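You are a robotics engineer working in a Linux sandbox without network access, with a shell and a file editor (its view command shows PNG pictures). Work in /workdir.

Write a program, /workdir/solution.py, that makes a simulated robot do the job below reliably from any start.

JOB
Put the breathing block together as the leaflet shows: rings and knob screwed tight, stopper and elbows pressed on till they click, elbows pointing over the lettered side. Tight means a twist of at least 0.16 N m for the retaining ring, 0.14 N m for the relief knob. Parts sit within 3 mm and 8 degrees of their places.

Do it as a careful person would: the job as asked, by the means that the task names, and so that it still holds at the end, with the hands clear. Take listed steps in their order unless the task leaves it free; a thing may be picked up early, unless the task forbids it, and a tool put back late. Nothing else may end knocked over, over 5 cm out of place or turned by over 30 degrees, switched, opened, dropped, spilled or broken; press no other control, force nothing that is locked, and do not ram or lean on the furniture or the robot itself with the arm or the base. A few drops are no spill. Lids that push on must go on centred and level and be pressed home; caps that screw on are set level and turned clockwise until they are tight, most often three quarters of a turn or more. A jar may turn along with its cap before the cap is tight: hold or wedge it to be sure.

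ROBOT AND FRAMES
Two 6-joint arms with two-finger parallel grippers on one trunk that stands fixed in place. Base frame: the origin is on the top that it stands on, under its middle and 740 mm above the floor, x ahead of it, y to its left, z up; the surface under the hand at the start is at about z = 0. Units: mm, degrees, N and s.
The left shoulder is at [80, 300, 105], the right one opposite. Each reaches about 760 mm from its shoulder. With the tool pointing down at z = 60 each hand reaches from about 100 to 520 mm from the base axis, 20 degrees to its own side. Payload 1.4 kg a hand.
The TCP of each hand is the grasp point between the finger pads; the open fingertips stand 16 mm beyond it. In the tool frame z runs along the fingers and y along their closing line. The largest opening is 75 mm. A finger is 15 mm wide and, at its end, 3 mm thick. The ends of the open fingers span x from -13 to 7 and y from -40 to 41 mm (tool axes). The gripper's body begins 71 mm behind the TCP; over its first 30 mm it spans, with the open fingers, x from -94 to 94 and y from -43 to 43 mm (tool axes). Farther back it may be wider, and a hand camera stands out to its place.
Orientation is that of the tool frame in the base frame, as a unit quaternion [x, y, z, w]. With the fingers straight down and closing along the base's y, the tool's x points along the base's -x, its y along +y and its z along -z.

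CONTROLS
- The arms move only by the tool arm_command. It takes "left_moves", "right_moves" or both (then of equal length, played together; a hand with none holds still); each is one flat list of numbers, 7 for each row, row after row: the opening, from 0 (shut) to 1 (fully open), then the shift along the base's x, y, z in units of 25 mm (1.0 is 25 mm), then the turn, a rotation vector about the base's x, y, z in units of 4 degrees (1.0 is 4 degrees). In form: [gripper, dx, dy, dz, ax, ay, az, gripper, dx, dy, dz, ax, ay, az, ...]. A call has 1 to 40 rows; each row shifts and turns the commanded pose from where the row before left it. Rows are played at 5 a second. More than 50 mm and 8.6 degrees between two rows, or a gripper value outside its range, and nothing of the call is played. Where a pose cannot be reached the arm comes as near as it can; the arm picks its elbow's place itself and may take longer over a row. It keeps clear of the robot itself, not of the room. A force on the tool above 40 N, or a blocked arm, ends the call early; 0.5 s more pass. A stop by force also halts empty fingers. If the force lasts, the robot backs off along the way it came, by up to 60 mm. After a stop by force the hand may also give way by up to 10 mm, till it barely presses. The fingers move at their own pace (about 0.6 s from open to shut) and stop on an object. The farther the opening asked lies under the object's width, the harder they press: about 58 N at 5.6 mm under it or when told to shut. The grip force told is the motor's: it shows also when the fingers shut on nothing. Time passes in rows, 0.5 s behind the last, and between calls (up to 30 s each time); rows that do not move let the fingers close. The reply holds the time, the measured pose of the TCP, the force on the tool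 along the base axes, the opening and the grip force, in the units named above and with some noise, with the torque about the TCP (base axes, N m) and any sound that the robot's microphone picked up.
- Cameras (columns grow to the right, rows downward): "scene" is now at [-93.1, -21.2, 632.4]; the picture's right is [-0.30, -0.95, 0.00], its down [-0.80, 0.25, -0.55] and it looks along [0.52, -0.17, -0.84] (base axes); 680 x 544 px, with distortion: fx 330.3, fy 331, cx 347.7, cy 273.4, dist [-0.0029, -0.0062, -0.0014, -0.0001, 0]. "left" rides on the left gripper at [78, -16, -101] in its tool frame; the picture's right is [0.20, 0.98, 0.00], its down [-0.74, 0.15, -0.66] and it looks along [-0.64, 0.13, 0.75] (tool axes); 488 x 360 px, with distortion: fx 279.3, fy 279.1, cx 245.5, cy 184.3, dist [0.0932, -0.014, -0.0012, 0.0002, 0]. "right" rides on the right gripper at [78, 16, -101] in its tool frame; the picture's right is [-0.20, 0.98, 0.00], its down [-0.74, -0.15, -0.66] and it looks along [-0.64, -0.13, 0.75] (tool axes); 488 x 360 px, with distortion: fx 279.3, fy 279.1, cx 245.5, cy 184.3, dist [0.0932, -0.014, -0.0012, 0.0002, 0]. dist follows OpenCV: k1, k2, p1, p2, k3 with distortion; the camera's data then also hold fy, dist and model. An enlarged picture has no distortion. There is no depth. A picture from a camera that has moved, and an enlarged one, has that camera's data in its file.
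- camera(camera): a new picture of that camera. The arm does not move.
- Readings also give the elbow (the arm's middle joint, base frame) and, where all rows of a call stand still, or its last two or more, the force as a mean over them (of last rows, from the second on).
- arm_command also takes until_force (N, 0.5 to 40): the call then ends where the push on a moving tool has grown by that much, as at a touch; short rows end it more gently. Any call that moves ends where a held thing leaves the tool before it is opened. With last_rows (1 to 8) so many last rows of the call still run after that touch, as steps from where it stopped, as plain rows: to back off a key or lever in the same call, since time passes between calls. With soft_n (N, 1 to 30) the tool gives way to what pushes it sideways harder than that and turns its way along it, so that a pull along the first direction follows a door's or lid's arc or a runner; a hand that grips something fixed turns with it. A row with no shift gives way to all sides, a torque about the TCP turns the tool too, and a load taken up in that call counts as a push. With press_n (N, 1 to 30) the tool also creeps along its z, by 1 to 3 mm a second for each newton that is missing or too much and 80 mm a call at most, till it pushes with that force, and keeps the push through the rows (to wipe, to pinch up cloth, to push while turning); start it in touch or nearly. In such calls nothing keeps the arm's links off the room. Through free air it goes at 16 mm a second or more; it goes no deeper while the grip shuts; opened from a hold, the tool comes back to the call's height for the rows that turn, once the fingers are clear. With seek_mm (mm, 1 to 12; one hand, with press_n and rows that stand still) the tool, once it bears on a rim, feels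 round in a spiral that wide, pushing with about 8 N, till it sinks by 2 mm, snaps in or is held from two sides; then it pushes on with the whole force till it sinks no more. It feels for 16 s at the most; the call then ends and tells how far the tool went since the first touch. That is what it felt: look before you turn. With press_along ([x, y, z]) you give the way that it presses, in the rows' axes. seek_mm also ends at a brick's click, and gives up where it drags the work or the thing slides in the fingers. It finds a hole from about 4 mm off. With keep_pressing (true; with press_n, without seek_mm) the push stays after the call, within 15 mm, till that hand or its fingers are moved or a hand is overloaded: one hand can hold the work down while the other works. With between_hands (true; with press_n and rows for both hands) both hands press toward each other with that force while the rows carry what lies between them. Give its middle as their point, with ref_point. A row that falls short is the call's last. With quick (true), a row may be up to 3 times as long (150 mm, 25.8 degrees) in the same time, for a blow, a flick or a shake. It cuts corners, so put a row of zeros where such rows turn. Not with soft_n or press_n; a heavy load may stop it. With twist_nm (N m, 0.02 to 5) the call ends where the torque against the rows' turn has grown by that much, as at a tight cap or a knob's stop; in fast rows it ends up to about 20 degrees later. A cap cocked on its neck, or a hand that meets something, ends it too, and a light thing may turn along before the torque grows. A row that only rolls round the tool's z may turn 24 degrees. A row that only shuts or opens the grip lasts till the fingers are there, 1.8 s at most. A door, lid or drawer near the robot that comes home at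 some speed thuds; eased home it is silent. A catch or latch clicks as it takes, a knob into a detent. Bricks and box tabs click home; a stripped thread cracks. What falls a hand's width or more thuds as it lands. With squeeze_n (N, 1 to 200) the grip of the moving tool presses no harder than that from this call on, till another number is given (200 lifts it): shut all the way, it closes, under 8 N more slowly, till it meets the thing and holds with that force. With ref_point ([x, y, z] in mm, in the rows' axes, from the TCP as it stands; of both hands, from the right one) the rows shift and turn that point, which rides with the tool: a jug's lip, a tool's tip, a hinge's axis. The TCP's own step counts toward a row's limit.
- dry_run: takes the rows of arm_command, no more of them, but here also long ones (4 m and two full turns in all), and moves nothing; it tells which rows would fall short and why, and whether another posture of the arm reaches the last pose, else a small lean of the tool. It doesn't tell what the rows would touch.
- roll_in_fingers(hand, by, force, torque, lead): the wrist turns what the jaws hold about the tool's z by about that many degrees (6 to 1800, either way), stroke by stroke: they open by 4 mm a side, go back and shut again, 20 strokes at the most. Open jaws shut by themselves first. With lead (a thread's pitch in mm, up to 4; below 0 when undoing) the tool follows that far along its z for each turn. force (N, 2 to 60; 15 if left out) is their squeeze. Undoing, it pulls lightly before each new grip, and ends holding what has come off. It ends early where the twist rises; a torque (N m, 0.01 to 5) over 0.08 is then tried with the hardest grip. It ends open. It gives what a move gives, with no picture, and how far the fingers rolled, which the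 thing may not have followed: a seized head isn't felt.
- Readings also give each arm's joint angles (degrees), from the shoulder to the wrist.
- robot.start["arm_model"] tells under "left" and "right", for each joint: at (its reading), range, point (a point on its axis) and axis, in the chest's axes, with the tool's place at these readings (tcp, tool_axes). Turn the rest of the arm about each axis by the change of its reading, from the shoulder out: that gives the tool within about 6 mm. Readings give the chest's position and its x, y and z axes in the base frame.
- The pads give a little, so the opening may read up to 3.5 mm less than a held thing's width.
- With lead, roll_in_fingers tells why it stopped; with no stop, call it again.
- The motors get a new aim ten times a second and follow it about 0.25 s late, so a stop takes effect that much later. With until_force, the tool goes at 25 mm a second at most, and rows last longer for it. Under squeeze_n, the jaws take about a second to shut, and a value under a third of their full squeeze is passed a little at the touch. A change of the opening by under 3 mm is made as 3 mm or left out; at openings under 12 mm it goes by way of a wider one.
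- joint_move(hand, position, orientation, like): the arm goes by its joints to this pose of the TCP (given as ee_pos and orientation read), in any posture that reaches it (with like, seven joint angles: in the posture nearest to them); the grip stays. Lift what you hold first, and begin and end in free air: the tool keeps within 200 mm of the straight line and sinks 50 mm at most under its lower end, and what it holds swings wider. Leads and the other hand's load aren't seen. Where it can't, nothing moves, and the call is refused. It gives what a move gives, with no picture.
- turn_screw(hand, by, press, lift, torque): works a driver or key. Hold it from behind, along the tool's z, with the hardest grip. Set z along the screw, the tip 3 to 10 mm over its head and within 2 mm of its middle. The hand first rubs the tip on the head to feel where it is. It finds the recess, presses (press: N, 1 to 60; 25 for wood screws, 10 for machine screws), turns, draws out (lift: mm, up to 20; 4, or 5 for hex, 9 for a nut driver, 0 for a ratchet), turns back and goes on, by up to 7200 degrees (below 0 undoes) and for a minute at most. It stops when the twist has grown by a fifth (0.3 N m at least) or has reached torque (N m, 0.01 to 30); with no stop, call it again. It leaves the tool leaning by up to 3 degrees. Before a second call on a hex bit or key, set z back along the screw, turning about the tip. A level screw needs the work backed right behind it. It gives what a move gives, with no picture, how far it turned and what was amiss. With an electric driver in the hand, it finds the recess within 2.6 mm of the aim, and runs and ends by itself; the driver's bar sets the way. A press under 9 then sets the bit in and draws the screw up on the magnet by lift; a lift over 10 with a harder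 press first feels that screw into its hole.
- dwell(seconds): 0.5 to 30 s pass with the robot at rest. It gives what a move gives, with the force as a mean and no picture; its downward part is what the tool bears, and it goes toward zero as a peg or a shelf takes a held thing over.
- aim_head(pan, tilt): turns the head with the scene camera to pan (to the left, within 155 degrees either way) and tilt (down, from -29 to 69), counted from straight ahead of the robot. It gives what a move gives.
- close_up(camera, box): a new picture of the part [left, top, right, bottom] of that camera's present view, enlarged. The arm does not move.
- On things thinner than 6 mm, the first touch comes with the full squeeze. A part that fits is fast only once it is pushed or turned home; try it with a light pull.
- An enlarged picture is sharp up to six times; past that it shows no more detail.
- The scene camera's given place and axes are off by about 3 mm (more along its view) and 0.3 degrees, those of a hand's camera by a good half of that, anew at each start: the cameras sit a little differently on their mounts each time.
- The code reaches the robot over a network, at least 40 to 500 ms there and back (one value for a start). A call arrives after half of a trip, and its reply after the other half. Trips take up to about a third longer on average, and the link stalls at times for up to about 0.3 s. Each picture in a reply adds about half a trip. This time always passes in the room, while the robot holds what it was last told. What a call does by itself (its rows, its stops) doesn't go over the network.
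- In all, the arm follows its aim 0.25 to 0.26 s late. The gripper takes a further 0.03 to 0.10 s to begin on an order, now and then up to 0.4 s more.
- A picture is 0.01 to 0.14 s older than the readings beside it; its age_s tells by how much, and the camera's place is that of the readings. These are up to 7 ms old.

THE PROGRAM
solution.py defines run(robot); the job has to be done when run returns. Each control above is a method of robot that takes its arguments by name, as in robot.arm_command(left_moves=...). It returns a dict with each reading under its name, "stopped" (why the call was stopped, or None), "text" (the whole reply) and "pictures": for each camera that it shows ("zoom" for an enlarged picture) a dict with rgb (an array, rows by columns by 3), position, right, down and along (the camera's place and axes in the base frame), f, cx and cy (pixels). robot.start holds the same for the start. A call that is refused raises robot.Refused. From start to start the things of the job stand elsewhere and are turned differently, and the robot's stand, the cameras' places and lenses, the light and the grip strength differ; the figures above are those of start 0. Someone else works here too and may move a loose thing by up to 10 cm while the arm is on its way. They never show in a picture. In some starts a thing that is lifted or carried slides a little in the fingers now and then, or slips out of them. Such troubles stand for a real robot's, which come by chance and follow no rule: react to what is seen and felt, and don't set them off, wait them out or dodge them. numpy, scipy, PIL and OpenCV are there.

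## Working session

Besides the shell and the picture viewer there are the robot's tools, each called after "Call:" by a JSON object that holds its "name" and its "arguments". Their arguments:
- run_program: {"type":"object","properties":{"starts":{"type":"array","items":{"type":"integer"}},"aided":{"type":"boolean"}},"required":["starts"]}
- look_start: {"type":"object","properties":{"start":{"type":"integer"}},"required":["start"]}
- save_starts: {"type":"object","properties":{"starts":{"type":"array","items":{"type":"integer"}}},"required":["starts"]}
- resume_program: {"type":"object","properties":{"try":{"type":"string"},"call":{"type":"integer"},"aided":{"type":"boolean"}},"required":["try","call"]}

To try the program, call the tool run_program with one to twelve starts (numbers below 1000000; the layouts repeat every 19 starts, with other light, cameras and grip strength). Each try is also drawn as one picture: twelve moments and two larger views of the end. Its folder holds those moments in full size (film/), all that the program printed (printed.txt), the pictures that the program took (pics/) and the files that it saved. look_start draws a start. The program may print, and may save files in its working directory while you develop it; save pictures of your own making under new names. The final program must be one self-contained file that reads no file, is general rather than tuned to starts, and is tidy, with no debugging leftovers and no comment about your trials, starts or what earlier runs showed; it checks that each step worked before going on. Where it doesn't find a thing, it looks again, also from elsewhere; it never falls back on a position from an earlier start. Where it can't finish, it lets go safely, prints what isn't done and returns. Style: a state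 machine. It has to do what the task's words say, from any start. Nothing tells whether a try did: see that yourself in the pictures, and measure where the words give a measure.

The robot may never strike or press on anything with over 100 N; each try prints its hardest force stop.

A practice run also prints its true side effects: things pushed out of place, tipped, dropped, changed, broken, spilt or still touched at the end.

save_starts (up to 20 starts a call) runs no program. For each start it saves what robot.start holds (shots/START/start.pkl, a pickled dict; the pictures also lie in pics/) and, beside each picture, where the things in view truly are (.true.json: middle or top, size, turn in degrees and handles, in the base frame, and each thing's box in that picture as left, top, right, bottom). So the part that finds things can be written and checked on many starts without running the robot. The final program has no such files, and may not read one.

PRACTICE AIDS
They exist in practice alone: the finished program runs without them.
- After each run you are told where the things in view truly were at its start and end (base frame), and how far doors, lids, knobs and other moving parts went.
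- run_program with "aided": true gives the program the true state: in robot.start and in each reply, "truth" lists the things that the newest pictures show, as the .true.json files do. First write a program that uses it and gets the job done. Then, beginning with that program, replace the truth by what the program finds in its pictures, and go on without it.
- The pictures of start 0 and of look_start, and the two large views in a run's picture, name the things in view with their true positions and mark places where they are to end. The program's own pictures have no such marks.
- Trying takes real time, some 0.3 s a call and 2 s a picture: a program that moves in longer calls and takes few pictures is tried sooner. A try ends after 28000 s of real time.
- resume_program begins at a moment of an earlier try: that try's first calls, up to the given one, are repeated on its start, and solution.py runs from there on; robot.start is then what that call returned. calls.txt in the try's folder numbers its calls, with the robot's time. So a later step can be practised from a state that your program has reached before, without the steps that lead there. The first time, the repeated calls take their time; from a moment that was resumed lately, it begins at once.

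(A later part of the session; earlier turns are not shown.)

Call:
{"name": "run_program", "arguments": {"starts": [19,20,22,23,24,26,30,31,33,36]}}

```text
start 19: the program ran to its end; ended at 1393 s after 435 calls; force stops 0; side effects: none; picture: runs/028_start19/film.png
truly, at the start (base frame, mm): breathing block middle [303.0, -230.0, 31.0], turned -180.0 degrees; valve seat middle [411.0, -41.0, 29.0], turned -40.0 degrees; valve disc middle [357.0, 151.0, 14.0], turned 49.0 degrees; valve dome middle [337.0, -43.0, 27.0], turned -77.0 degrees; flow sensor middle [364.0, 98.0, 22.0], turned -33.0 degrees; valve seat middle [360.0, -423.0, 29.0], turned -172.0 degrees; valve disc middle [498.0, -481.0, 14.0], turned -149.0 degrees; valve dome middle [424.0, -426.0, 27.0], turned -89.0 degrees; flow sensor middle [371.0, -599.0, 22.0], turned 115.0 degrees; relief poppet middle [451.0, 105.0, 16.0], turned 177.0 degrees; relief spring middle [247.0, 112.0, 23.0], turned -146.0 degrees; retaining ring middle [319.0, 40.0, 16.0], turned -77.0 degrees; hose elbow middle [302.0, 115.0, 27.0], turned -77.0 degrees; retaining ring middle [375.0, -506.0, 16.0], turned -2.0 degrees; hose elbow middle [429.0, -580.0, 27.0], turned 121.0 degrees; relief knob middle [513.0, -418.0, 24.0], turned -24.0 degrees
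truly, at the end (base frame, mm): breathing block middle [303.0, -230.0, 31.0], turned -180.0 degrees; valve seat middle [385.0, -260.0, 61.0], turned -80.0 degrees; valve disc middle [385.0, -261.0, 72.0], turned -54.0 degrees; valve dome middle [251.0, -140.0, 21.0], turned -94.0 degrees; flow sensor middle [364.0, 98.0, 22.0], turned -33.0 degrees; valve seat middle [302.0, -260.0, 61.0], turned -161.0 degrees; valve disc middle [303.0, -260.0, 72.0], turned -66.0 degrees; valve dome middle [302.0, -261.0, 69.0], turned -39.0 degrees; flow sensor middle [371.0, -599.0, 22.0], turned 115.0 degrees; relief poppet middle [451.0, 105.0, 16.0], turned 177.0 degrees; relief spring middle [247.0, 112.0, 23.0], turned -146.0 degrees; retaining ring middle [319.0, 40.0, 16.0], turned -77.0 degrees; hose elbow middle [302.0, 115.0, 27.0], turned -77.0 degrees; retaining ring middle [375.0, -506.0, 16.0], turned -2.0 degrees; hose elbow middle [429.0, -580.0, 27.0], turned 121.0 degrees; relief knob middle [513.0, -418.0, 24.0], turned -24.0 degrees

start 20: the program ran to its end; ended at 507 s after 302 calls; force stops 0; side effects: none; picture: runs/028_start20/film.png
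truly, at the start (base frame, mm): breathing block middle [294.0, -121.0, 31.0], turned 6.0 degrees; valve seat middle [228.0, 61.0, 29.0], turned -74.0 degrees; valve disc middle [287.0, 76.0, 14.0], turned 30.0 degrees; valve dome middle [328.0, 281.0, 27.0], turned 67.0 degrees; flow sensor middle [173.0, 243.0, 22.0], turned -39.0 degrees; valve seat middle [300.0, -343.0, 29.0], turned -90.0 degrees; valve disc middle [323.0, -452.0, 14.0], turned -169.0 degrees; valve dome middle [376.0, -343.0, 27.0], turned -90.0 degrees; flow sensor middle [441.0, -513.0, 22.0], turned 175.0 degrees; relief poppet middle [350.0, 59.0, 24.0], turned -85.0 degrees; relief spring middle [350.0, 101.0, 23.0], turned -75.0 degrees; retaining ring middle [312.0, 149.0, 16.0], turned -156.0 degrees; hose elbow middle [263.0, 226.0, 27.0], turned -70.0 degrees; retaining ring middle [378.0, -428.0, 16.0], turned -90.0 degrees; hose elbow middle [380.0, -505.0, 27.0], turned -90.0 degrees; relief knob middle [454.0, -350.0, 24.0], turned -90.0 degrees
truly, at the end (base frame, mm): breathing block middle [294.0, -121.0, 31.0], turned 6.0 degrees; valve seat middle [291.0, -92.0, 61.0], turned -100.0 degrees; valve disc middle [292.0, -92.0, 72.0], turned -32.0 degrees; valve dome middle [209.0, -100.0, 69.0], turned -5.0 degrees; flow sensor middle [173.0, 243.0, 22.0], turned -39.0 degrees; valve seat middle [209.0, -100.0, 61.0], turned -33.0 degrees; valve disc middle [209.0, -100.0, 72.0], turned -55.0 degrees; valve dome middle [292.0, -91.0, 69.0], turned -53.0 degrees; flow sensor middle [441.0, -513.0, 22.0], turned 175.0 degrees; relief poppet middle [350.0, 59.0, 24.0], turned -85.0 degrees; relief spring middle [350.0, 101.0, 23.0], turned -75.0 degrees; retaining ring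 middle [312.0, 149.0, 16.0], turned -156.0 degrees; hose elbow middle [263.0, 226.0, 27.0], turned -70.0 degrees; retaining ring middle [378.0, -428.0, 16.0], turned -90.0 degrees; hose elbow middle [380.0, -505.0, 27.0], turned -90.0 degrees; relief knob middle [454.0, -350.0, 24.0], turned -90.0 degrees

start 22: the program ran to its end; ended at 1341 s after 458 calls; force stops 0; side effects: none; picture: runs/028_start22/film.png
truly, at the start (base frame, mm): breathing block middle [404.0, -125.0, 31.0], turned -153.0 degrees; valve seat middle [191.0, 2.0, 29.0], turned -57.0 degrees; valve disc middle [295.0, 167.0, 14.0], turned 68.0 degrees; valve dome middle [281.0, 28.0, 27.0], turned -38.0 degrees; flow sensor middle [212.0, 231.0, 22.0], turned 118.0 degrees; valve seat middle [488.0, -360.0, 29.0], turned -56.0 degrees; valve disc middle [683.0, -332.0, 14.0], turned -3.0 degrees; valve dome middle [551.0, -317.0, 27.0], turned -56.0 degrees; flow sensor middle [553.0, -437.0, 22.0], turned 116.0 degrees; relief poppet middle [233.0, 189.0, 24.0], turned 67.0 degrees; relief spring middle [266.0, 127.0, 23.0], turned 84.0 degrees; retaining ring middle [195.0, 102.0, 16.0], turned -142.0 degrees; hose elbow middle [146.0, 190.0, 27.0], turned -143.0 degrees; retaining ring middle [615.0, -377.0, 16.0], turned -135.0 degrees; hose elbow middle [634.0, -481.0, 27.0], turned 65.0 degrees; relief knob middle [609.0, -285.0, 24.0], turned 8.0 degrees
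truly, at the end (base frame, mm): breathing block middle [404.0, -125.0, 31.0], turned -153.0 degrees; valve seat middle [418.0, -153.0, 61.0], turned -99.0 degrees; valve disc middle [418.0, -152.0, 72.0], turned 44.0 degrees; valve dome middle [418.0, -152.0, 69.0], turned -72.0 degrees; flow sensor middle [212.0, 231.0, 22.0], turned 118.0 degrees; valve seat middle [491.0, -115.0, 61.0], turned -39.0 degrees; valve disc middle [492.0, -116.0, 72.0], turned 5.0 degrees; valve dome middle [346.0, -127.0, 61.0], turned 152.0 degrees; flow sensor middle [553.0, -437.0, 22.0], turned 116.0 degrees; relief poppet middle [233.0, 189.0, 24.0], turned 67.0 degrees; relief spring middle [266.0, 127.0, 23.0], turned 84.0 degrees; retaining ring middle [195.0, 102.0, 16.0], turned -142.0 degrees; hose elbow middle [146.0, 190.0, 27.0], turned -143.0 degrees; retaining ring middle [615.0, -377.0, 16.0], turned -135.0 degrees; hose elbow middle [634.0, -481.0, 27.0], turned 65.0 degrees; relief knob middle [609.0, -285.0, 24.0], turned 8.0 degrees

start 23: the program ran to its end; ended at 498 s after 298 calls; force stops 0; side effects: none; picture: runs/028_start23/film.png
truly, at the start (base frame, mm): breathing block middle [314.0, -6.0, 31.0], turned -6.0 degrees; valve seat middle [279.0, 212.0, 29.0], turned -92.0 degrees; valve disc middle [453.0, 282.0, 14.0], turned 74.0 degrees; valve dome middle [295.0, 398.0, 27.0], turned 120.0 degrees; flow sensor middle [330.0, 123.0, 8.0], turned -12.0 degrees; valve seat middle [269.0, -248.0, 29.0], turned -91.0 degrees; valve disc middle [286.0, -340.0, 14.0], turned -68.0 degrees; valve dome middle [350.0, -222.0, 27.0], turned -113.0 degrees; flow sensor middle [287.0, -385.0, 22.0], turned -92.0 degrees;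 relief poppet middle [406.0, 200.0, 24.0], turned -91.0 degrees; relief spring middle [443.0, 326.0, 23.0], turned -29.0 degrees; retaining ring middle [360.0, 271.0, 16.0], turned 103.0 degrees; hose elbow middle [435.0, 388.0, 27.0], turned 113.0 degrees; retaining ring middle [345.0, -335.0, 16.0], turned -91.0 degrees; hose elbow middle [332.0, -442.0, 27.0], turned -38.0 degrees; relief knob middle [436.0, -250.0, 24.0], turned -128.0 degrees
truly, at the end (base frame, mm): breathing block middle [314.0, -6.0, 31.0], turned -6.0 degrees; valve seat middle [317.0, 23.0, 61.0], turned -120.0 degrees; valve disc middle [316.0, 23.0, 72.0], turned 27.0 degrees; valve dome middle [235.0, 32.0, 69.0], turned 45.0 degrees; flow sensor middle [330.0, 123.0, 8.0], turned -12.0 degrees; valve seat middle [235.0, 32.0, 61.0], turned -37.0 degrees; valve disc middle [235.0, 33.0, 72.0], turned -18.0 degrees; valve dome middle [317.0, 23.0, 69.0], turned -69.0 degrees; flow sensor middle [287.0, -385.0, 22.0], turned -92.0 degrees; relief poppet middle [406.0, 200.0, 24.0], turned -91.0 degrees; relief spring middle [443.0, 326.0, 23.0], turned -29.0 degrees; retaining ring middle [360.0, 271.0, 16.0], turned 103.0 degrees; hose elbow middle [435.0, 388.0, 27.0], turned 113.0 degrees; retaining ring middle [345.0, -335.0, 16.0], turned -91.0 degrees; hose elbow middle [332.0, -442.0, 27.0], turned -38.0 degrees; relief knob middle [436.0, -250.0, 24.0], turned -128.0 degrees

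start 24: the program ran to its end; ended at 3970 s after 934 calls; force stops 0; side effects: none; picture: runs/028_start24/film.png
truly, at the start (base frame, mm): breathing block middle [305.0, 20.0, 31.0], turned -179.0 degrees; valve seat middle [354.0, 193.0, 29.0], turned -45.0 degrees; valve disc middle [325.0, 346.0, 14.0], turned -104.0 degrees; valve dome middle [462.0, 198.0, 27.0], turned -124.0 degrees; flow sensor middle [344.0, 467.0, 8.0], turned -11.0 degrees; valve seat middle [253.0, -287.0, 29.0], turned -101.0 degrees; valve disc middle [298.0, -354.0, 14.0], turned 108.0 degrees; valve dome middle [349.0, -214.0, 27.0], turned 178.0 degrees; flow sensor middle [256.0, -243.0, 22.0], turned 10.0 degrees; relief poppet middle [497.0, 374.0, 24.0], turned 7.0 degrees; relief spring middle [487.0, 334.0, 23.0], turned 72.0 degrees; retaining ring middle [387.0, 303.0, 16.0], turned -96.0 degrees; hose elbow middle [397.0, 380.0, 27.0], turned -96.0 degrees; retaining ring middle [322.0, -294.0, 16.0], turned -100.0 degrees; hose elbow middle [412.0, -398.0, 27.0], turned 102.0 degrees; relief knob middle [410.0, -232.0, 24.0], turned -100.0 degrees
truly, at the end (base frame, mm): breathing block middle [305.0, 20.0, 31.0], turned -179.0 degrees; valve seat middle [304.0, -11.0, 61.0], turned -120.0 degrees; valve disc middle [387.0, -10.0, 72.0], turned -125.0 degrees; valve dome middle [305.0, -11.0, 69.0], turned -159.0 degrees; flow sensor middle [344.0, 467.0, 8.0], turned -11.0 degrees; valve seat middle [387.0, -10.0, 61.0], turned -109.0 degrees; valve disc middle [304.0, -11.0, 72.0], turned 179.0 degrees; valve dome middle [340.0, -216.0, 29.0], turned 140.0 degrees; flow sensor middle [256.0, -243.0, 22.0], turned 10.0 degrees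; relief poppet middle [497.0, 374.0, 24.0], turned 7.0 degrees; relief spring middle [487.0, 334.0, 23.0], turned 72.0 degrees; retaining ring middle [387.0, 303.0, 16.0], turned -96.0 degrees; hose elbow middle [397.0, 380.0, 27.0], turned -96.0 degrees; retaining ring middle [321.0, -295.0, 16.0], turned -100.0 degrees; hose elbow middle [412.0, -398.0, 27.0], turned 102.0 degrees; relief knob middle [410.0, -232.0, 24.0], turned -100.0 degrees

start 26: the program ran to its end; ended at 900 s after 401 calls; force stops 0; side effects: none; picture: runs/028_start26/film.png
truly, at the start (base frame, mm): breathing block middle [320.0, -245.0, 31.0], turned 173.0 degrees; valve seat middle [256.0, 0.0, 29.0], turned 59.0 degrees; valve disc middle [430.0, 91.0, 14.0], turned -11.0 degrees; valve dome middle [404.0, -68.0, 27.0], turned 161.0 degrees; flow sensor middle [278.0, 134.0, 22.0], turned -98.0 degrees; valve seat middle [254.0, -452.0, 29.0], turned -57.0 degrees; valve disc middle [251.0, -534.0, 14.0], turned 113.0 degrees; valve dome middle [316.0, -483.0, 27.0], turned -176.0 degrees; flow sensor middle [370.0, -576.0, 22.0], turned 127.0 degrees; relief poppet middle [414.0, -8.0, 24.0], turned 173.0 degrees; relief spring middle [353.0, -59.0, 23.0], turned 138.0 degrees; retaining ring middle [344.0, 47.0, 16.0], turned -98.0 degrees; hose elbow middle [356.0, 124.0, 27.0], turned -98.0 degrees; retaining ring middle [308.0, -558.0, 16.0], turned -95.0 degrees; hose elbow middle [322.0, -663.0, 27.0], turned 74.0 degrees; relief knob middle [396.0, -501.0, 24.0], turned -6.0 degrees
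truly, at the end (base frame, mm): breathing block middle [320.0, -245.0, 31.0], turned 173.0 degrees; valve seat middle [397.0, -286.0, 61.0], turned 32.0 degrees; valve disc middle [397.0, -286.0, 72.0], turned 63.0 degrees; valve dome middle [398.0, -285.0, 69.0], turned -84.0 degrees; flow sensor middle [278.0, 134.0, 22.0], turned -97.0 degrees; valve seat middle [316.0, -275.0, 61.0], turned -16.0 degrees; valve disc middle [315.0, -275.0, 72.0], turned 145.0 degrees; valve dome middle [315.0, -275.0, 69.0], turned -102.0 degrees; flow sensor middle [370.0, -576.0, 22.0], turned 127.0 degrees; relief poppet middle [416.0, -8.0, 24.0], turned 173.0 degrees; relief spring middle [354.0, -59.0, 23.0], turned 138.0 degrees; retaining ring middle [345.0, 47.0, 16.0], turned -97.0 degrees; hose elbow middle [357.0, 123.0, 27.0], turned -97.0 degrees; retaining ring middle [308.0, -558.0, 16.0], turned -95.0 degrees; hose elbow middle [322.0, -663.0, 27.0], turned 74.0 degrees; relief knob middle [396.0, -501.0, 24.0], turned -6.0 degrees

start 30: the program ran to its end; ended at 782 s after 405 calls; force stops 0; side effects: none; picture: runs/028_start30/film.png
truly, at the start (base frame, mm): breathing block middle [351.0, -42.0, 31.0], turned -109.0 degrees; valve seat middle [478.0, 203.0, 29.0], turned 81.0 degrees; valve disc middle [337.0, 306.0, 14.0], turned -44.0 degrees; valve dome middle [499.0, 351.0, 27.0], turned 10.0 degrees; flow sensor middle [311.0, 247.0, 22.0], turned 27.0 degrees; valve seat middle [265.0, -261.0, 29.0], turned -98.0 degrees; valve disc middle [260.0, -321.0, 14.0], turned -78.0 degrees; valve dome middle [330.0, -277.0, 27.0], turned 91.0 degrees; relief poppet middle [359.0, 184.0, 24.0], turned 170.0 degrees;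 relief spring middle [412.0, 217.0, 23.0], turned -142.0 degrees; retaining ring middle [397.0, 285.0, 16.0], turned -100.0 degrees; hose elbow middle [422.0, 376.0, 27.0], turned -33.0 degrees; retaining ring middle [330.0, -356.0, 16.0], turned -98.0 degrees; hose elbow middle [413.0, -437.0, 27.0], turned 174.0 degrees; relief knob middle [416.0, -290.0, 24.0], turned -98.0 degrees; block valve tray middle [394.0, 281.0, 7.0], turned -100.0 degrees
truly, at the end (base frame, mm): breathing block middle [351.0, -42.0, 31.0], turned -109.0 degrees; valve seat middle [406.0, 27.0, 61.0], turned 61.0 degrees; valve disc middle [406.0, 27.0, 72.0], turned -86.0 degrees; valve dome middle [406.0, 26.0, 69.0], turned -42.0 degrees; flow sensor middle [311.0, 247.0, 22.0], turned 27.0 degrees; valve seat middle [379.0, -52.0, 61.0], turned -57.0 degrees; valve disc middle [379.0, -52.0, 72.0], turned 63.0 degrees; valve dome middle [379.0, -52.0, 69.0], turned 132.0 degrees; flow sensor middle [242.0, -456.0, 22.0], turned 31.0 degrees; relief poppet middle [359.0, 184.0, 24.0], turned 170.0 degrees; relief spring middle [412.0, 217.0, 23.0], turned -142.0 degrees; retaining ring middle [397.0, 285.0, 16.0], turned -100.0 degrees; hose elbow middle [422.0, 376.0, 27.0], turned -33.0 degrees; retaining ring middle [330.0, -356.0, 16.0], turned -98.0 degrees; hose elbow middle [413.0, -437.0, 27.0], turned 174.0 degrees; relief knob middle [416.0, -290.0, 24.0], turned -98.0 degrees

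start 31: the program ran to its end; ended at 680 s after 323 calls; force stops 0; side effects: none; picture: runs/028_start31/film.png
truly, at the start (base frame, mm): breathing block middle [284.0, -42.0, 31.0], turned 131.0 degrees; valve seat middle [306.0, 154.0, 29.0], turned -103.0 degrees; valve disc middle [390.0, 110.0, 14.0], turned -26.0 degrees; valve dome middle [506.0, 296.0, 27.0], turned 123.0 degrees; flow sensor middle [465.0, 205.0, 22.0], turned 63.0 degrees; valve seat middle [329.0, -402.0, 29.0], turned -121.0 degrees; valve disc middle [198.0, -339.0, 14.0], turned -71.0 degrees; valve dome middle [229.0, -267.0, 27.0], turned 180.0 degrees; flow sensor middle [305.0, -227.0, 22.0], turned -9.0 degrees; relief poppet middle [468.0, 87.0, 24.0], turned 16.0 degrees; relief spring middle [508.0, 229.0, 23.0], turned -158.0 degrees; retaining ring middle [401.0, 220.0, 16.0], turned -103.0 degrees; hose elbow middle [401.0, 302.0, 27.0], turned -25.0 degrees; retaining ring middle [267.0, -338.0, 16.0], turned -94.0 degrees; relief knob middle [348.0, -267.0, 24.0], turned -94.0 degrees; port stopper middle [344.0, -349.0, 19.0], turned -94.0 degrees
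truly, at the end (base frame, mm): breathing block middle [284.0, -42.0, 31.0], turned 131.0 degrees; valve seat middle [261.0, -62.0, 61.0], turned -132.0 degrees; valve disc middle [261.0, -61.0, 72.0], turned 14.0 degrees; valve dome middle [261.0, -62.0, 69.0], turned -162.0 degrees; flow sensor middle [465.0, 205.0, 22.0], turned 63.0 degrees; valve seat middle [315.0, -123.0, 61.0], turned -70.0 degrees; valve disc middle [315.0, -124.0, 72.0], turned 30.0 degrees; valve dome middle [315.0, -123.0, 69.0], turned -119.0 degrees; flow sensor middle [305.0, -227.0, 22.0], turned -9.0 degrees; relief poppet middle [468.0, 87.0, 24.0], turned 16.0 degrees; relief spring middle [508.0, 229.0, 23.0], turned -158.0 degrees; retaining ring middle [401.0, 220.0, 16.0], turned -103.0 degrees; hose elbow middle [401.0, 302.0, 27.0], turned -25.0 degrees; retaining ring middle [267.0, -338.0, 16.0], turned -94.0 degrees; hose elbow middle [243.0, -436.0, 27.0], turned -37.0 degrees; relief knob middle [348.0, -267.0, 24.0], turned -94.0 degrees

start 33: the program ran to its end; ended at 741 s after 345 calls; force stops 0; side effects: none; picture: runs/028_start33/film.png
truly, at the start (base frame, mm): breathing block middle [318.0, -202.0, 31.0], turned 130.0 degrees; valve seat middle [238.0, 28.0, 29.0], turned -7.0 degrees; valve disc middle [235.0, 83.0, 14.0], turned -90.0 degrees; valve dome middle [311.0, -21.0, 27.0], turned 149.0 degrees; flow sensor middle [462.0, 154.0, 8.0], turned -90.0 degrees; valve seat middle [239.0, -428.0, 29.0], turned -92.0 degrees; valve disc middle [236.0, -508.0, 14.0], turned -92.0 degrees; valve dome middle [315.0, -431.0, 27.0], turned -92.0 degrees; flow sensor middle [232.0, -606.0, 22.0], turned -97.0 degrees; relief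 poppet middle [417.0, 1.0, 24.0], turned 11.0 degrees; relief spring middle [381.0, 176.0, 23.0], turned 95.0 degrees; retaining ring middle [313.0, 87.0, 16.0], turned -90.0 degrees; hose elbow middle [248.0, 140.0, 27.0], turned 172.0 degrees; retaining ring middle [318.0, -506.0, 16.0], turned -4.0 degrees; hose elbow middle [288.0, -600.0, 27.0], turned -124.0 degrees; relief knob middle [392.0, -442.0, 24.0], turned -92.0 degrees
truly, at the end (base frame, mm): breathing block middle [318.0, -202.0, 31.0], turned 130.0 degrees; valve seat middle [296.0, -222.0, 61.0], turned -46.0 degrees; valve disc middle [347.0, -283.0, 72.0], turned -165.0 degrees; valve dome middle [348.0, -284.0, 69.0], turned 89.0 degrees; flow sensor middle [462.0, 154.0, 8.0], turned -90.0 degrees; valve seat middle [348.0, -284.0, 61.0], turned -64.0 degrees; valve disc middle [296.0, -222.0, 72.0], turned -14.0 degrees; valve dome middle [133.0, -97.0, 19.0], turned -104.0 degrees; flow sensor middle [232.0, -606.0, 22.0], turned -97.0 degrees; relief poppet middle [417.0, 1.0, 24.0], turned 11.0 degrees; relief spring middle [381.0, 176.0, 23.0], turned 95.0 degrees; retaining ring middle [313.0, 87.0, 16.0], turned -90.0 degrees; hose elbow middle [248.0, 140.0, 27.0], turned 172.0 degrees; retaining ring middle [318.0, -506.0, 16.0], turned -4.0 degrees; hose elbow middle [288.0, -600.0, 27.0], turned -124.0 degrees; relief knob middle [392.0, -442.0, 24.0], turned -92.0 degrees

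start 36: the program ran to its end; ended at 706 s after 369 calls; force stops 0; side effects: none; picture: runs/028_start36/film.png
truly, at the start (base frame, mm): breathing block middle [312.0, 73.0, 31.0], turned -41.0 degrees; valve seat middle [327.0, 317.0, 29.0], turned -161.0 degrees; valve disc middle [489.0, 321.0, 14.0], turned -95.0 degrees; valve dome middle [411.0, 272.0, 27.0], turned -166.0 degrees; valve seat middle [284.0, -115.0, 29.0], turned 51.0 degrees; valve disc middle [227.0, -315.0, 14.0], turned 154.0 degrees; valve dome middle [419.0, -168.0, 27.0], turned -137.0 degrees; flow sensor middle [294.0, -326.0, 22.0], turned 93.0 degrees; relief poppet middle [510.0, 195.0, 16.0], turned 121.0 degrees; retaining ring middle [420.0, 362.0, 16.0], turned -102.0 degrees; hose elbow middle [420.0, 464.0, 27.0], turned 126.0 degrees; retaining ring middle [242.0, -200.0, 16.0], turned -126.0 degrees; hose elbow middle [408.0, -310.0, 27.0], turned 122.0 degrees; relief knob middle [326.0, -219.0, 24.0], turned -146.0 degrees; port stopper middle [395.0, -236.0, 19.0], turned -97.0 degrees; block valve tray middle [417.0, 358.0, 7.0], turned -102.0 degrees
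truly, at the end (base frame, mm): breathing block middle [312.0, 73.0, 31.0], turned -41.0 degrees; valve seat middle [270.0, 150.0, 61.0], turned 169.0 degrees; valve disc middle [271.0, 150.0, 72.0], turned -114.0 degrees; valve dome middle [270.0, 150.0, 69.0], turned -60.0 degrees; flow sensor middle [592.0, 466.0, 14.0], turned -46.0 degrees; valve seat middle [331.0, 96.0, 61.0], turned 42.0 degrees; valve disc middle [332.0, 95.0, 72.0], turned -96.0 degrees; valve dome middle [331.0, 96.0, 69.0], turned -85.0 degrees; flow sensor middle [294.0, -326.0, 22.0], turned 93.0 degrees; relief poppet middle [510.0, 195.0, 16.0], turned 121.0 degrees; relief spring middle [495.0, 404.0, 23.0], turned -73.0 degrees; retaining ring middle [420.0, 362.0, 16.0], turned -102.0 degrees; hose elbow middle [420.0, 464.0, 27.0], turned 126.0 degrees; retaining ring middle [242.0, -200.0, 16.0], turned -126.0 degrees; hose elbow middle [408.0, -310.0, 27.0], turned 122.0 degrees; relief knob middle [326.0, -219.0, 24.0], turned -146.0 degrees
```

```bash
cd /workdir; python3 dev/summ.py 028 | sed 's/seat>[LR][0-9]*:[0-9]* //g; s/<![0-9]* CARRY: dropped>//g' | cut -c1-1300
```

```text
028_start19 FINISH call 435 t 1393.00 real 2517 cpu 1090 mb 434 
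   disc>R12:1 <!127 INJECT valve disc [428.1 -455.4 153.1]>  disc>R12:1 disc>R27:4 dome>R10:1 <!221 INJECT valve dome [352.1 -130.3 135.6]> THUD  
dbg error Traceback (most recent call last): 
TypeError: <lambda>() takes 4 positional arguments but 5 were given 
dbg error Traceback (most recent call last): 
TypeError: <lambda>() takes 4 positional arguments but 5 were given 
dbg error Traceback (most recent call last): 
TypeError: <lambda>() takes 4 positional arguments but 5 were given dome>R10:1 
dbg error Traceback (most recent call last): 
TypeError: <lambda>() takes 4 positional arguments but 5 were given 
dbg error Traceback (most recent call last): 
TypeError: <lambda>() takes 4 positional arguments but 5 were given 
dbg error Traceback (most recent call last): 
TypeError: <lambda>() takes 4 positional arguments but 5 were given dome>L-50:inf dome>L-50:inf dome>L-50:inf <!268 CHOOSE: no hand can get at valve dome> 
dbg error Traceback (most recent call last): 
TypeError: <lambda>() takes 4 positional arguments but 5 were given 
dbg error Traceback (most recent call last): 
TypeError: <lambda>() takes 4 positional arguments but 5 were given 
dbg error Traceback (most recent call last): 
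TypeError: <lambda>() takes 4 positional arguments but 5 were given dome~L60:9 [part 0.25 #77 d16] <!273 APPROACH: valve dome is not where it was> 
dbg error Traceback (most recent call last): 
TypeError: <lambda>() takes 4 positional arguments but 5 were given 
dbg error Traceback (most recent call last): 
TypeError: <lambda>() takes 4 positional arguments but 5 were given 
dbg error Traceback (most recent call last): 
TypeError: <lambda>() takes 4 positional arguments but 5 were given 
dbg error Traceback (most recent call last): 
TypeError: <lambda>() takes 4 positional arguments but 5 were given 
dbg error Traceback (most recent call last): 
TypeError: <lambda>() takes 4 positional arguments but 5 were given 
dbg error Traceback (most recent call last): 
TypeError: <lambda>() takes 4 positional arguments but 5 were given 
dbg error Traceback (most recent call last): 
TypeError: <lambda>() takes 4 positional arguments but 5 were given 
dbg error Traceback (most recent call last): 
TypeError: <lambda>() takes 4 positional arguments but 5 were given 
dbg error Traceback (most recent call last): 
TypeError: <lambda>() takes 4 positional arguments but 5 were given 
dbg error Traceback (most recent call last): 
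TypeError: <lambda>() takes 4 positional arguments but 5 were given 
dbg error Traceback (most recent call last): 
TypeError: <lambda>() takes 4 positional arguments but 5 were given 
dbg error Traceback (most recent call last): 
TypeError: <lambda>() takes 4 positional arguments but 5 were given 
dbg error Traceback (most recent call last): 
TypeError: <lambda>() takes 4 positional arguments but 5 were given 
dbg error Traceback (most recent call last): 
TypeError: <lambda>() takes 4 positional arguments but 5 were given 
dbg error Traceback (most recent call last): 
TypeError: <lambda>() takes 4 positional arguments but 5 were given 
dbg error Traceback (most recent call last): 
TypeError: <lambda>() takes 4 positional arguments but 5 were given 
dbg error Traceback (most recent call last): 
TypeError: <lambda>() takes 4 positional arguments but 5 were given 
dbg error Traceback (most recent call last): 
TypeError: <lambda>() takes 4 positional arguments but 5 were given 
dbg error Traceback (most recent call last): 
TypeError: <lambda>() takes 4 positional arguments but 5 were given 
dbg error Traceback (most recent call last): 
TypeError: <lambda>() takes 4 positional arguments but 5 were given 
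dbg error Traceback (most recent call last): 
TypeError: <lambda>() takes 4 positional arguments but 5 were given dome~L27:7 [part 0.24 #84 d10] ! 
dbg error Traceback (most recent call last): 
TypeError: <lambda>() takes 4 positional arguments but 5 were given 
dbg error Traceback (most recent call last): 
TypeError: <lambda>() takes 4 positional arguments but 5 were given 
dbg error Traceback (most recent call last): 
TypeError: <lambda>() takes 4 positional arguments but 5 were given dome~R15:41 [part 0.27 #91] ! 
dbg error Traceback (most recent call last): 
TypeError: <lambda>() takes 4 positional arguments but 5 were given 
dbg error Traceback (most recent call last): 
TypeError: <lambda>() takes 4 positional arguments but 5 were given 
dbg error Traceback (most recent call last): 
TypeError: <lambda>() takes 4 positional arguments but 5 were given dome>L-50:inf dome>L-50:inf dome>L-50:inf <!366 CHOOSE: no hand can get at valve dome> 
dbg error Traceback (most recent call last): 
TypeError: <lambda>() takes 4 positional arguments but 5 were given 
dbg error Traceback (most recent call last): 
TypeError: <lambda>() takes 4 positional arguments but 5 were given 
dbg error Traceback (most recent call last): 
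TypeError: <lambda>() takes 4 positional arguments but 5 were given dome~R2:8 [part 0.21 #103 d12] <!370 APPROACH: valve dome is not where it was> 
dbg error Traceback (most recent call last): 
TypeError: <lambda>() takes 4 positional arguments but 5 were given 
dbg error Traceback (most recent call last): 
TypeError: <lambda>() takes 4 positional arguments but 5 were given 
dbg error Traceback (most recent call last): 
TypeError: <lambda>() takes 4 positional arguments but 5 were given dome~L57:16 [part 0.31 #110 d11] ! 
dbg error Traceback (most recent call last): 
TypeError: <lambda>() takes 4 positional arguments but 5 were given 
dbg error Traceback (most recent call last): 
TypeError: <lambda>() takes 4 positional arguments but 5 were given 
dbg error Traceback (most recent call last): 
TypeError: <lambda>() takes 4 positional arguments but 5 were given dome~R57:16 [part 0.29 #117 d19] ! 
dbg error Traceback (most recent call last): 
TypeError: <lambda>() takes 4 positional arguments but 5 were given 
dbg error Traceback (most recent call last): 
TypeError: <lambda>() takes 4 positional arguments but 5 were given 
dbg error Traceback (most recent call last): 
TypeError: <lambda>() takes 4 positional arguments but 5 were given dome~L57:13 [part 0.23 #124 d12] ! 
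dbg error Traceback (most recent call last): 
TypeError: <lambda>() takes 4 positional arguments but 5 were given 
dbg error Traceback (most recent call last): 
TypeError: <lambda>() takes 4 positional arguments but 5 were given 
dbg error Traceback (most recent call last): 
TypeError: <lambda>() takes 4 positional arguments but 5 were given dome~R25:43 [part 0.34 #131] ! 
dbg error Traceback (most recent call last): 
TypeError: <lambda>() takes 4 positional arguments but 5 were given 
dbg error Traceback (most recent call last): 
TypeError: <lambda>() takes 4 positional arguments but 5 were given 
dbg error Traceback (most recent call last): 
TypeError: <lambda>() takes 4 positional arguments but 5 were given dome~R37:7 [part 0.39 #138 d12] ! <!435 Not done: valve dome on INSP valve port.> ! ! ! ! ! ! ! ! ! !
028_start20 FINISH call 302 t 506.00 real 654 cpu 71 mb 404 
   
dbg error Traceback (most recent call last): 
TypeError: <lambda>() takes 4 positional arguments but 5 were given 
dbg error Traceback (most recent call last): 
TypeError: <lambda>() takes 4 positional arguments but 5 were given 
dbg error Traceback (most recent call last): 
TypeError: <lambda>() takes 4 positional arguments but 5 were given [part 0.04 #13 d10] <!82 APPROACH: valve seat is not where it was> disc>R12:1 <!137 INJECT valve disc [292.0 56.1 107.9]> THUD  disc>R7:1 disc>R10:1 dome>R10:0 <!225 INJECT valve dome [376.6 -342.6 108.6]>  dome>R10:0 dome>L15:1 <!302 Not done: retaining ring on INSP valve port.> ! ! ! ! ! ! ! ! !
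028_start22 FINISH call 458 t 1341.30 real 2221 cpu 879 mb 437 
   disc>R20:5 <!129 INJECT valve disc [305.5 -167.4 194.7]> THUD  disc>R12:3 disc>R42:10 dome>R12:1 dome>R20:2 <!250 LIFT: stopped in row 6 (right hand): held thing left tool; commanded pose is now measured one> dome>R20:2 <!271 INJECT valve dome [398.3 -162.5 192.7]> THUD  
dbg error Traceback (most recent call last): 
TypeError: <lambda>() takes 4 positional arguments but 5 were given 
dbg error Traceback (most recent call last): 
TypeError: <lambda>() takes 4 positional arguments but 5 were given 
dbg error Traceback (most recent call last): 
TypeError: <lambda>() takes 4 positional arguments but 5 were given 
dbg error Traceback (most recent call last): 
TypeError: <lambda>() takes 4 positional arguments but 5 were given 
dbg error Traceback (most recent call last): 
TypeError: <lambda>() takes 4 positional arguments but 5 were given 
dbg error Traceback (most recent call last): 
TypeError: <lambda>() takes 4 positional arguments but 5 were given 
dbg error Traceback (most recent call last): 
TypeError: <lambda>() takes 4 positional arguments but 5 were given 
dbg error Traceback (most recent call last): 
TypeError: <lambda>() takes 4 positional arguments but 5 were given 
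dbg error Traceback (most recent call last): 
TypeError: <lambda>() takes 4 positional arguments but 5 were given 
dbg error Traceback (most recent call last): 
TypeError: <lambda>() takes 4 positional arguments but 5 were given 
dbg error Traceback (most recent call last): 
TypeError: <lambda>() takes 4 positional arguments but 5 were given 
dbg error Traceback (most recent call last): 
TypeError: <lambda>() takes 4 positional arguments but 5 were given 
dbg error Traceback (most recent call last): 
TypeError: <lambda>() takes 4 positional arguments but 5 were given 
dbg error Traceback (most recent call last): 
TypeError: <lambda>() takes 4 positional arguments but 5 were given 
dbg error Traceback (most recent call last): 
TypeError: <lambda>() takes 4 positional arguments but 5 were given 
dbg error Traceback (most recent call last): 
TypeError: <lambda>() takes 4 positional arguments but 5 were given 
dbg error Traceback (most recent call last): 
TypeError: <lambda>() takes 4 positional arguments but 5 were given 
dbg error Traceback (most recent call last): 
TypeError: <lambda>() takes 4 positional arguments but 5 were given 
dbg error Traceback (most recent call last): 
TypeError: <lambda>() takes 4 positional arguments but 5 were given 
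dbg error Traceback (most recent call last): 
TypeError: <lambda>() takes 4 positional arguments but 5 were given 
dbg error Traceback (most recent call last): 
TypeError: <lambda>() takes 4 positional arguments but 5 were given dome~R-17:51 [part 0.20 #70 d13] <!344 APPROACH: valve dome is not where it was> 
dbg error Traceback (most recent call last): 
TypeError: <lambda>() takes 4 positional arguments but 5 were given 
dbg error Traceback (most recent call last): 
TypeError: <lambda>() takes 4 positional arguments but 5 were given 
dbg error Traceback (most recent call last): 
TypeError: <lambda>() takes 4 positional arguments but 5 were given dome~R17:52 [part 0.51 #76 d10] [part 0.43 #78] ! 
dbg error Traceback (most recent call last): 
TypeError: <lambda>() takes 4 positional arguments but 5 were given 
dbg error Traceback (most recent call last): 
TypeError: <lambda>() takes 4 positional arguments but 5 were given 
dbg error Traceback (most recent call last): 
TypeError: <lambda>() takes 4 positional arguments but 5 were given dome~R12:51 [part 0.53 #84] [part 0.46 #86] ! 
dbg error Traceback (most recent call last): 
TypeError: <lambda>() takes 4 positional arguments but 5 were given 
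dbg error Traceback (most recent call last): 
TypeError: <lambda>() takes 4 positional arguments but 5 were given 
dbg error Traceback (most recent call last): 
TypeError: <lambda>() takes 4 positional arguments but 5 were given dome~R15:51 [part 0.49 #93 d12] ! 
dbg error Traceback (most recent call last): 
TypeError: <lambda>() takes 4 positional arguments but 5 were given 
dbg error Traceback (most recent call last): 
TypeError: <lambda>() takes 4 positional arguments but 5 were given 
dbg error Traceback (most recent call last): 
TypeError: <lambda>() takes 4 positional arguments but 5 were given dome~L60:41 [part 0.78 #99 d14] [part 0.15 #101] ! 
dbg error Traceback (most recent call last): 
TypeError: <lambda>() takes 4 positional arguments but 5 were given 
dbg error Traceback (most recent call last): 
TypeError: <lambda>() takes 4 positional arguments but 5 were given 
dbg error Traceback (most recent call last): 
TypeError: <lambda>() takes 4 positional arguments but 5 were given dome~L60:39 [part 0.52 #107 d14] [part 0.35 #109] ! 
dbg error Traceback (most recent call last): 
TypeError: <lambda>() takes 4 positional arguments but 5 were given 
dbg error Traceback (most recent call last): 
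TypeError: <lambda>() takes 4 positional arguments but 5 were given 
dbg error Traceback (most recent call last): 
TypeError: <lambda>() takes 4 positional arguments but 5 were given dome~R15:53 [part 0.54 #116] <!427 GRASP: fingers are 0 mm apart, which does not fit valve dome> 
dbg error Traceback (most recent call last): 
TypeError: <lambda>() takes 4 positional arguments but 5 were given 
dbg error Traceback (most recent call last): 
TypeError: <lambda>() takes 4 positional arguments but 5 were given 
dbg error Traceback (most recent call last): 
TypeError: <lambda>() takes 4 positional arguments but 5 were given dome~R60:14 [part 0.32 #123] <!440 APPROACH: valve dome is not where it was> 
dbg error Traceback (most recent call last): 
TypeError: <lambda>() takes 4 positional arguments but 5 were given 
dbg error Traceback (most recent call last): 
TypeError: <lambda>() takes 4 positional arguments but 5 were given 
dbg error Traceback (most recent call last): 
TypeError: <lambda>() takes 4 positional arguments but 5 were given dome~L60:40 [part 0.38 #130 d10] ! <!458 Not done: valve dome on INSP valve port.> ! ! ! ! ! ! ! ! ! !
028_start23 FINISH call 298 t 497.20 real 676 cpu 87 mb 401 
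   
dbg error Traceback (most recent call last): 
TypeError: <lambda>() takes 4 positional arguments but 5 were given 
dbg error Traceback (most recent call last): 
TypeError: <lambda>() takes 4 positional arguments but 5 were given 
dbg error Traceback (most recent call last): 
TypeError: <lambda>() takes 4 positional arguments but 5 were given disc>R10:1 <!125 INJECT valve disc [293.0 -42.4 113.9]>  
dbg error Traceback (most recent call last): 
TypeError: <lambda>() takes 4 positional arguments but 5 were given 
dbg error Traceback (most recent call last): 
TypeError: <lambda>() takes 4 positional arguments but 5 were given 
dbg error Traceback (most recent call last): 
TypeError: <lambda>() takes 4 positional arguments but 5 were given disc>L12:2 disc>L10:3 dome>L10:1 dome>R12:1 [part 0.16 #60] <!234 APPROACH: valve dome is not where it was> dome>R12:1 <!254 INJECT valve dome [278.4 -243.3 135.0]> THUD  dome>R12:1 <!298 Not done: retaining ring on INSP valve port.> ! ! ! ! ! ! ! ! !
028_start24 FINISH call 934 t 3970.10 real 4996 cpu 2104 mb 620 
< truncated lines 227-601 >
... but 5 were given 
dbg error Traceback (most recent call last): 
TypeError: <lambda>() takes 4 positional arguments but 5 were given 
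dbg error Traceback (most recent call last): 
TypeError: <lambda>() takes 4 positional arguments but 5 were given 
dbg error Traceback (most recent call last): 
TypeError: <lambda>() takes 4 positional arguments but 5 were given 
dbg error Traceback (most recent call last): 
TypeError: <lambda>() takes 4 positional arguments but 5 were given 
dbg error Traceback (most recent call last): 
TypeError: <lambda>() takes 4 positional arguments but 5 were given 
dbg error Traceback (most recent call last): 
TypeError: <lambda>() takes 4 positional arguments but 5 were given 
dbg error Traceback (most recent call last): 
TypeError: <lambda>() takes 4 positional arguments but 5 were given 
dbg error Traceback (most recent call last): 
TypeError: <lambda>() takes 4 positional arguments but 5 were given 
dbg error Traceback (most recent call last): 
TypeError: <lambda>() takes 4 positional arguments but 5 were given 
dbg error Traceback (most recent call last): 
TypeError: <lambda>() takes 4 positional arguments but 5 were given 
dbg error Traceback (most recent call last): 
TypeError: <lambda>() takes 4 positional arguments but 5 were given 
dbg error Traceback (most recent call last): 
TypeError: <lambda>() takes 4 positional arguments but 5 were given 
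dbg error Traceback (most recent call last): 
TypeError: <lambda>() takes 4 positional arguments but 5 were given 
dbg error Traceback (most recent call last): 
TypeError: <lambda>() takes 4 positional arguments but 5 were given 
dbg error Traceback (most recent call last): 
TypeError: <lambda>() takes 4 positional arguments but 5 were given 
dbg error Traceback (most recent call last): 
TypeError: <lambda>() takes 4 positional arguments but 5 were given 
dbg error Traceback (most recent call last): 
TypeError: <lambda>() takes 4 positional arguments but 5 were given 
dbg error Traceback (most recent call last): 
TypeError: <lambda>() takes 4 positional arguments but 5 were given 
dbg error Traceback (most recent call last): 
TypeError: <lambda>() takes 4 positional arguments but 5 were given 
dbg error Traceback (most recent call last): 
TypeError: <lambda>() takes 4 positional arguments but 5 were given 
dbg error Traceback (most recent call last): 
TypeError: <lambda>() takes 4 positional arguments but 5 were given 
dbg error Traceback (most recent call last): 
TypeError: <lambda>() takes 4 positional arguments but 5 were given 
dbg error Traceback (most recent call last): 
TypeError: <lambda>() takes 4 positional arguments but 5 were given 
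dbg error Traceback (most recent call last): 
TypeError: <lambda>() takes 4 positional arguments but 5 were given 
dbg error Traceback (most recent call last): 
TypeError: <lambda>() takes 4 positional arguments but 5 were given 
dbg error Traceback (most recent call last): 
TypeError: <lambda>() takes 4 positional arguments but 5 were given 
dbg error Traceback (most recent call last): 
TypeError: <lambda>() takes 4 positional arguments but 5 were given 
dbg error Traceback (most recent call last): 
TypeError: <lambda>() takes 4 positional arguments but 5 were given 
dbg error Traceback (most recent call last): 
TypeError: <lambda>() takes 4 positional arguments but 5 were given 
dbg error Traceback (most recent call last): 
TypeError: <lambda>() takes 4 positional arguments but 5 were given 
dbg error Traceback (most recent call last): 
TypeError: <lambda>() takes 4 positional arguments but 5 were given 
dbg error Traceback (most recent call last): 
TypeError: <lambda>() takes 4 positional arguments but 5 were given 
dbg error Traceback (most recent call last): 
TypeError: <lambda>() takes 4 positional arguments but 5 were given 
dbg error Traceback (most recent call last): 
TypeError: <lambda>() takes 4 positional arguments but 5 were given 
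dbg error Traceback (most recent call last): 
TypeError: <lambda>() takes 4 positional arguments but 5 were given 
dbg error Traceback (most recent call last): 
TypeError: <lambda>() takes 4 positional arguments but 5 were given 
dbg error Traceback (most recent call last): 
TypeError: <lambda>() takes 4 positional arguments but 5 were given dome~R-37:51 [part 0.11 #115] ! <!934 Not done: valve dome on INSP valve port.> ! ! ! ! ! ! ! ! ! !
028_start26 FINISH call 401 t 899.10 real 1288 cpu 285 mb 455 
   disc>R10:1 disc>R22:2 <!159 INJECT valve disc [334.5 -282.5 200.0]>  
dbg error Traceback (most recent call last): 
TypeError: <lambda>() takes 4 positional arguments but 5 were given 
dbg error Traceback (most recent call last): 
TypeError: <lambda>() takes 4 positional arguments but 5 were given 
dbg error Traceback (most recent call last): 
TypeError: <lambda>() takes 4 positional arguments but 5 were given 
dbg error Traceback (most recent call last): 
TypeError: <lambda>() takes 4 positional arguments but 5 were given disc>L-50:inf disc>L-50:inf disc>L-50:inf <!172 CHOOSE: no hand can get at valve disc> 
dbg error Traceback (most recent call last): 
TypeError: <lambda>() takes 4 positional arguments but 5 were given 
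dbg error Traceback (most recent call last): 
TypeError: <lambda>() takes 4 positional arguments but 5 were given 
dbg error Traceback (most recent call last): 
TypeError: <lambda>() takes 4 positional arguments but 5 were given 
dbg error Traceback (most recent call last): 
TypeError: <lambda>() takes 4 positional arguments but 5 were given disc>L-50:inf disc>L-50:inf disc>L-50:inf ! 
dbg error Traceback (most recent call last): 
TypeError: <lambda>() takes 4 positional arguments but 5 were given 
dbg error Traceback (most recent call last): 
TypeError: <lambda>() takes 4 positional arguments but 5 were given 
dbg error Traceback (most recent call last): 
TypeError: <lambda>() takes 4 positional arguments but 5 were given 
dbg error Traceback (most recent call last): 
TypeError: <lambda>() takes 4 positional arguments but 5 were given 
dbg error Traceback (most recent call last): 
TypeError: <lambda>() takes 4 positional arguments but 5 were given 
dbg error Traceback (most recent call last): 
TypeError: <lambda>() takes 4 positional arguments but 5 were given 
dbg error Traceback (most recent call last): 
TypeError: <lambda>() takes 4 positional arguments but 5 were given 
dbg error Traceback (most recent call last): 
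TypeError: <lambda>() takes 4 positional arguments but 5 were given 
dbg error Traceback (most recent call last): 
TypeError: <lambda>() takes 4 positional arguments but 5 were given 
dbg error Traceback (most recent call last): 
TypeError: <lambda>() takes 4 positional arguments but 5 were given 
dbg error Traceback (most recent call last): 
TypeError: <lambda>() takes 4 positional arguments but 5 were given 
dbg error Traceback (most recent call last): 
TypeError: <lambda>() takes 4 positional arguments but 5 were given 
dbg error Traceback (most recent call last): 
TypeError: <lambda>() takes 4 positional arguments but 5 were given disc~R-2:54 [held 1.05 #44 d4] THUD <!222 SET_DOWN: stopped in row 37 (right hand): held thing left tool; commanded pose is now measured one> disc>R10:2 dome>R10:1 dome>R15:1 <!306 INJECT valve dome [414.2 -203.4 129.6]>  
dbg error Traceback (most recent call last): 
TypeError: <lambda>() takes 4 positional arguments but 5 were given 
dbg error Traceback (most recent call last): 
TypeError: <lambda>() takes 4 positional arguments but 5 were given 
dbg error Traceback (most recent call last): 
TypeError: <lambda>() takes 4 positional arguments but 5 were given 
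dbg error Traceback (most recent call last): 
TypeError: <lambda>() takes 4 positional arguments but 5 were given dome~L60:9 [part 0.35 #76] <!320 APPROACH: valve dome is not where it was> 
dbg error Traceback (most recent call last): 
TypeError: <lambda>() takes 4 positional arguments but 5 were given 
dbg error Traceback (most recent call last): 
TypeError: <lambda>() takes 4 positional arguments but 5 were given 
dbg error Traceback (most recent call last): 
TypeError: <lambda>() takes 4 positional arguments but 5 were given 
dbg error Traceback (most recent call last): 
TypeError: <lambda>() takes 4 positional arguments but 5 were given dome>L-50:inf dome~R37:38 dome>R12:1 <!401 Not done: retaining ring on INSP valve port.> ! ! ! ! ! ! ! ! !
028_start30 FINISH call 405 t 780.50 real 1095 cpu 197 mb 392 
   
dbg error Traceback (most recent call last): 
TypeError: <lambda>() takes 4 positional arguments but 5 were given 
dbg error Traceback (most recent call last): 
TypeError: <lambda>() takes 4 positional arguments but 5 were given 
dbg error Traceback (most recent call last): 
TypeError: <lambda>() takes 4 positional arguments but 5 were given disc>R12:1 <!124 INJECT valve disc [357.4 -215.2 126.2]> THUD  disc>L15:1 [part 0.06 #27] <!136 APPROACH: valve disc is not where it was> disc>L20:3 disc>R12:5 [part 0.55 #39] [part 0.44 #41] ! disc>R12:5 [part 0.54 #42] [part 0.45 #44] ! disc>R12:5 [part 0.54 #45] [part 0.44 #47] ! disc>R12:5 [part 0.55 #48] [part 0.49 #50] ! disc>R15:6 [part 0.55 #51] [part 0.44 #53] ! disc>R7:7 [part 0.54 #54] [part 0.50 #56] ! 
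dbg error Traceback (most recent call last): 
TypeError: <lambda>() takes 4 positional arguments but 5 were given 
dbg error Traceback (most recent call last): 
TypeError: <lambda>() takes 4 positional arguments but 5 were given 
dbg error Traceback (most recent call last): 
TypeError: <lambda>() takes 4 positional arguments but 5 were given disc~R12:65 [part 0.46 #58 d11] ! 
dbg error Traceback (most recent call last): 
TypeError: <lambda>() takes 4 positional arguments but 5 were given 
dbg error Traceback (most recent call last): 
TypeError: <lambda>() takes 4 positional arguments but 5 were given 
dbg error Traceback (most recent call last): 
TypeError: <lambda>() takes 4 positional arguments but 5 were given disc~R20:66 [part 0.35 #60 d10] ! disc>R12:8 dome>R12:1 dome>L17:1 <!360 INJECT valve dome [423.6 38.2 128.0]>  dome>L22:2 <!405 Not done: retaining ring on INSP valve port.> ! ! ! ! ! ! ! ! !
028_start31 FINISH call 323 t 677.20 real 850 cpu 108 mb 403 
   disc>R10:1 disc>L15:2 <!158 INJECT valve disc [397.2 110.1 86.4]>  disc>L15:2 dome>R12:1 dome>L17:1 <!248 INJECT valve dome [373.3 14.6 128.1]> THUD  
dbg error Traceback (most recent call last): 
TypeError: <lambda>() takes 4 positional arguments but 5 were given 
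dbg error Traceback (most recent call last): 
TypeError: <lambda>() takes 4 positional arguments but 5 were given 
dbg error Traceback (most recent call last): 
TypeError: <lambda>() takes 4 positional arguments but 5 were given dome~R30:6 dome>R12:1 <!323 Not done: retaining ring on INSP valve port.> ! ! ! ! ! ! ! ! !
028_start33 FINISH call 344 t 739.60 real 957 cpu 132 mb 391 
   
dbg error Traceback (most recent call last): 
TypeError: <lambda>() takes 4 positional arguments but 5 were given 
dbg error Traceback (most recent call last): 
TypeError: <lambda>() takes 4 positional arguments but 5 were given 
dbg error Traceback (most recent call last): 
TypeError: <lambda>() takes 4 positional arguments but 5 were given disc>R7:0 disc>R15:1 <!159 INJECT valve disc [236.9 83.3 84.3]>  disc>R17:2 dome>R10:0 <!215 INJECT valve dome [333.9 -389.3 127.8]> THUD  
dbg error Traceback (most recent call last): 
TypeError: <lambda>() takes 4 positional arguments but 5 were given 
dbg error Traceback (most recent call last): 
TypeError: <lambda>() takes 4 positional arguments but 5 were given 
dbg error Traceback (most recent call last): 
TypeError: <lambda>() takes 4 positional arguments but 5 were given dome>R10:1 dome~R52:41 [held 0.46 #64] [held 0.52 #65] 
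dbg error Traceback (most recent call last): 
TypeError: <lambda>() takes 4 positional arguments but 5 were given 
dbg error Traceback (most recent call last): 
TypeError: <lambda>() takes 4 positional arguments but 5 were given 
dbg error Traceback (most recent call last): 
TypeError: <lambda>() takes 4 positional arguments but 5 were given dome~R52:14 <!300 TEXT right hand out of reach, approached as far as arm can: row 7 (row 7: arm would meet robot's body; short by 3.0> <!300 SET_DOWN: arm fell short> <!302 TEXT right hand out of reach, approached as far as arm can: row 1 (row 1: arm would meet robot's body; short by 6.0> <!302 TEXT right hand out of reach, approached as far as arm can: row 1 (row 1: arm would meet robot's body; short by 6.0> <!302 TEXT right hand out of reach, approached as far as arm can: row 1 (row 1: arm would meet robot's body; short by 5.0> <!302 SET_DOWN: arm fell short> <!317 TEXT right hand out of reach, approached as far as arm can: row 5 (row 5: arm would meet robot's body; short by 10.> <!317 SURVEY: arm fell short> <!318 TEXT right hand out of reach, approached as far as arm can: row 3 (row 3: arm would meet robot's body; short by 22.> <!318 SURVEY: arm fell short> <!319 TEXT right hand out of reach, approached as far as arm can: row 3 (row 3: arm would meet robot's body; short by 25.> <!319 SURVEY: arm fell short> <!320 TEXT right hand out of reach, approached as far as arm can: row 3 (row 3: arm would meet robot's body; short by 21.> <!320 SURVEY: arm fell short> <!321 TEXT right hand out of reach, approached as fa
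028_start36 FINISH call 369 t 705.50 real 1238 cpu 295 mb 398 
   disc>L12:1 disc>R17:4 <!158 INJECT valve disc [348.2 41.6 123.9]>  disc>L15:4 dome>L10:1 <!212 INJECT valve dome [327.4 239.3 128.0]> THUD  
dbg error Traceback (most recent call last): 
TypeError: <lambda>() takes 4 positional arguments but 5 were given 
dbg error Traceback (most recent call last): 
TypeError: <lambda>() takes 4 positional arguments but 5 were given 
dbg error Traceback (most recent call last): 
TypeError: <lambda>() takes 4 positional arguments but 5 were given dome>R17:2 
dbg error Traceback (most recent call last): 
TypeError: <lambda>() takes 4 positional arguments but 5 were given 
dbg error Traceback (most recent call last): 
TypeError: <lambda>() takes 4 positional arguments but 5 were given 
dbg error Traceback (most recent call last): 
TypeError: <lambda>() takes 4 positional arguments but 5 were given dome~L12:9 [part 0.40 #69] <!261 APPROACH: valve dome is not where it was> dome~L-5:38 
dbg error Traceback (most recent call last): 
TypeError: <lambda>() takes 4 positional arguments but 5 were given 
dbg error Traceback (most recent call last): 
TypeError: <lambda>() takes 4 positional arguments but 5 were given 
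dbg error Traceback (most recent call last): 
TypeError: <lambda>() takes 4 positional arguments but 5 were given 
dbg error Traceback (most recent call last): 
TypeError: <lambda>() takes 4 positional arguments but 5 were given 
dbg error Traceback (most recent call last): 
TypeError: <lambda>() takes 4 positional arguments but 5 were given dome~L52:14 dome>L10:1 <!369 Not done: retaining ring on INSP valve port.> ! ! ! ! ! ! ! ! !
```

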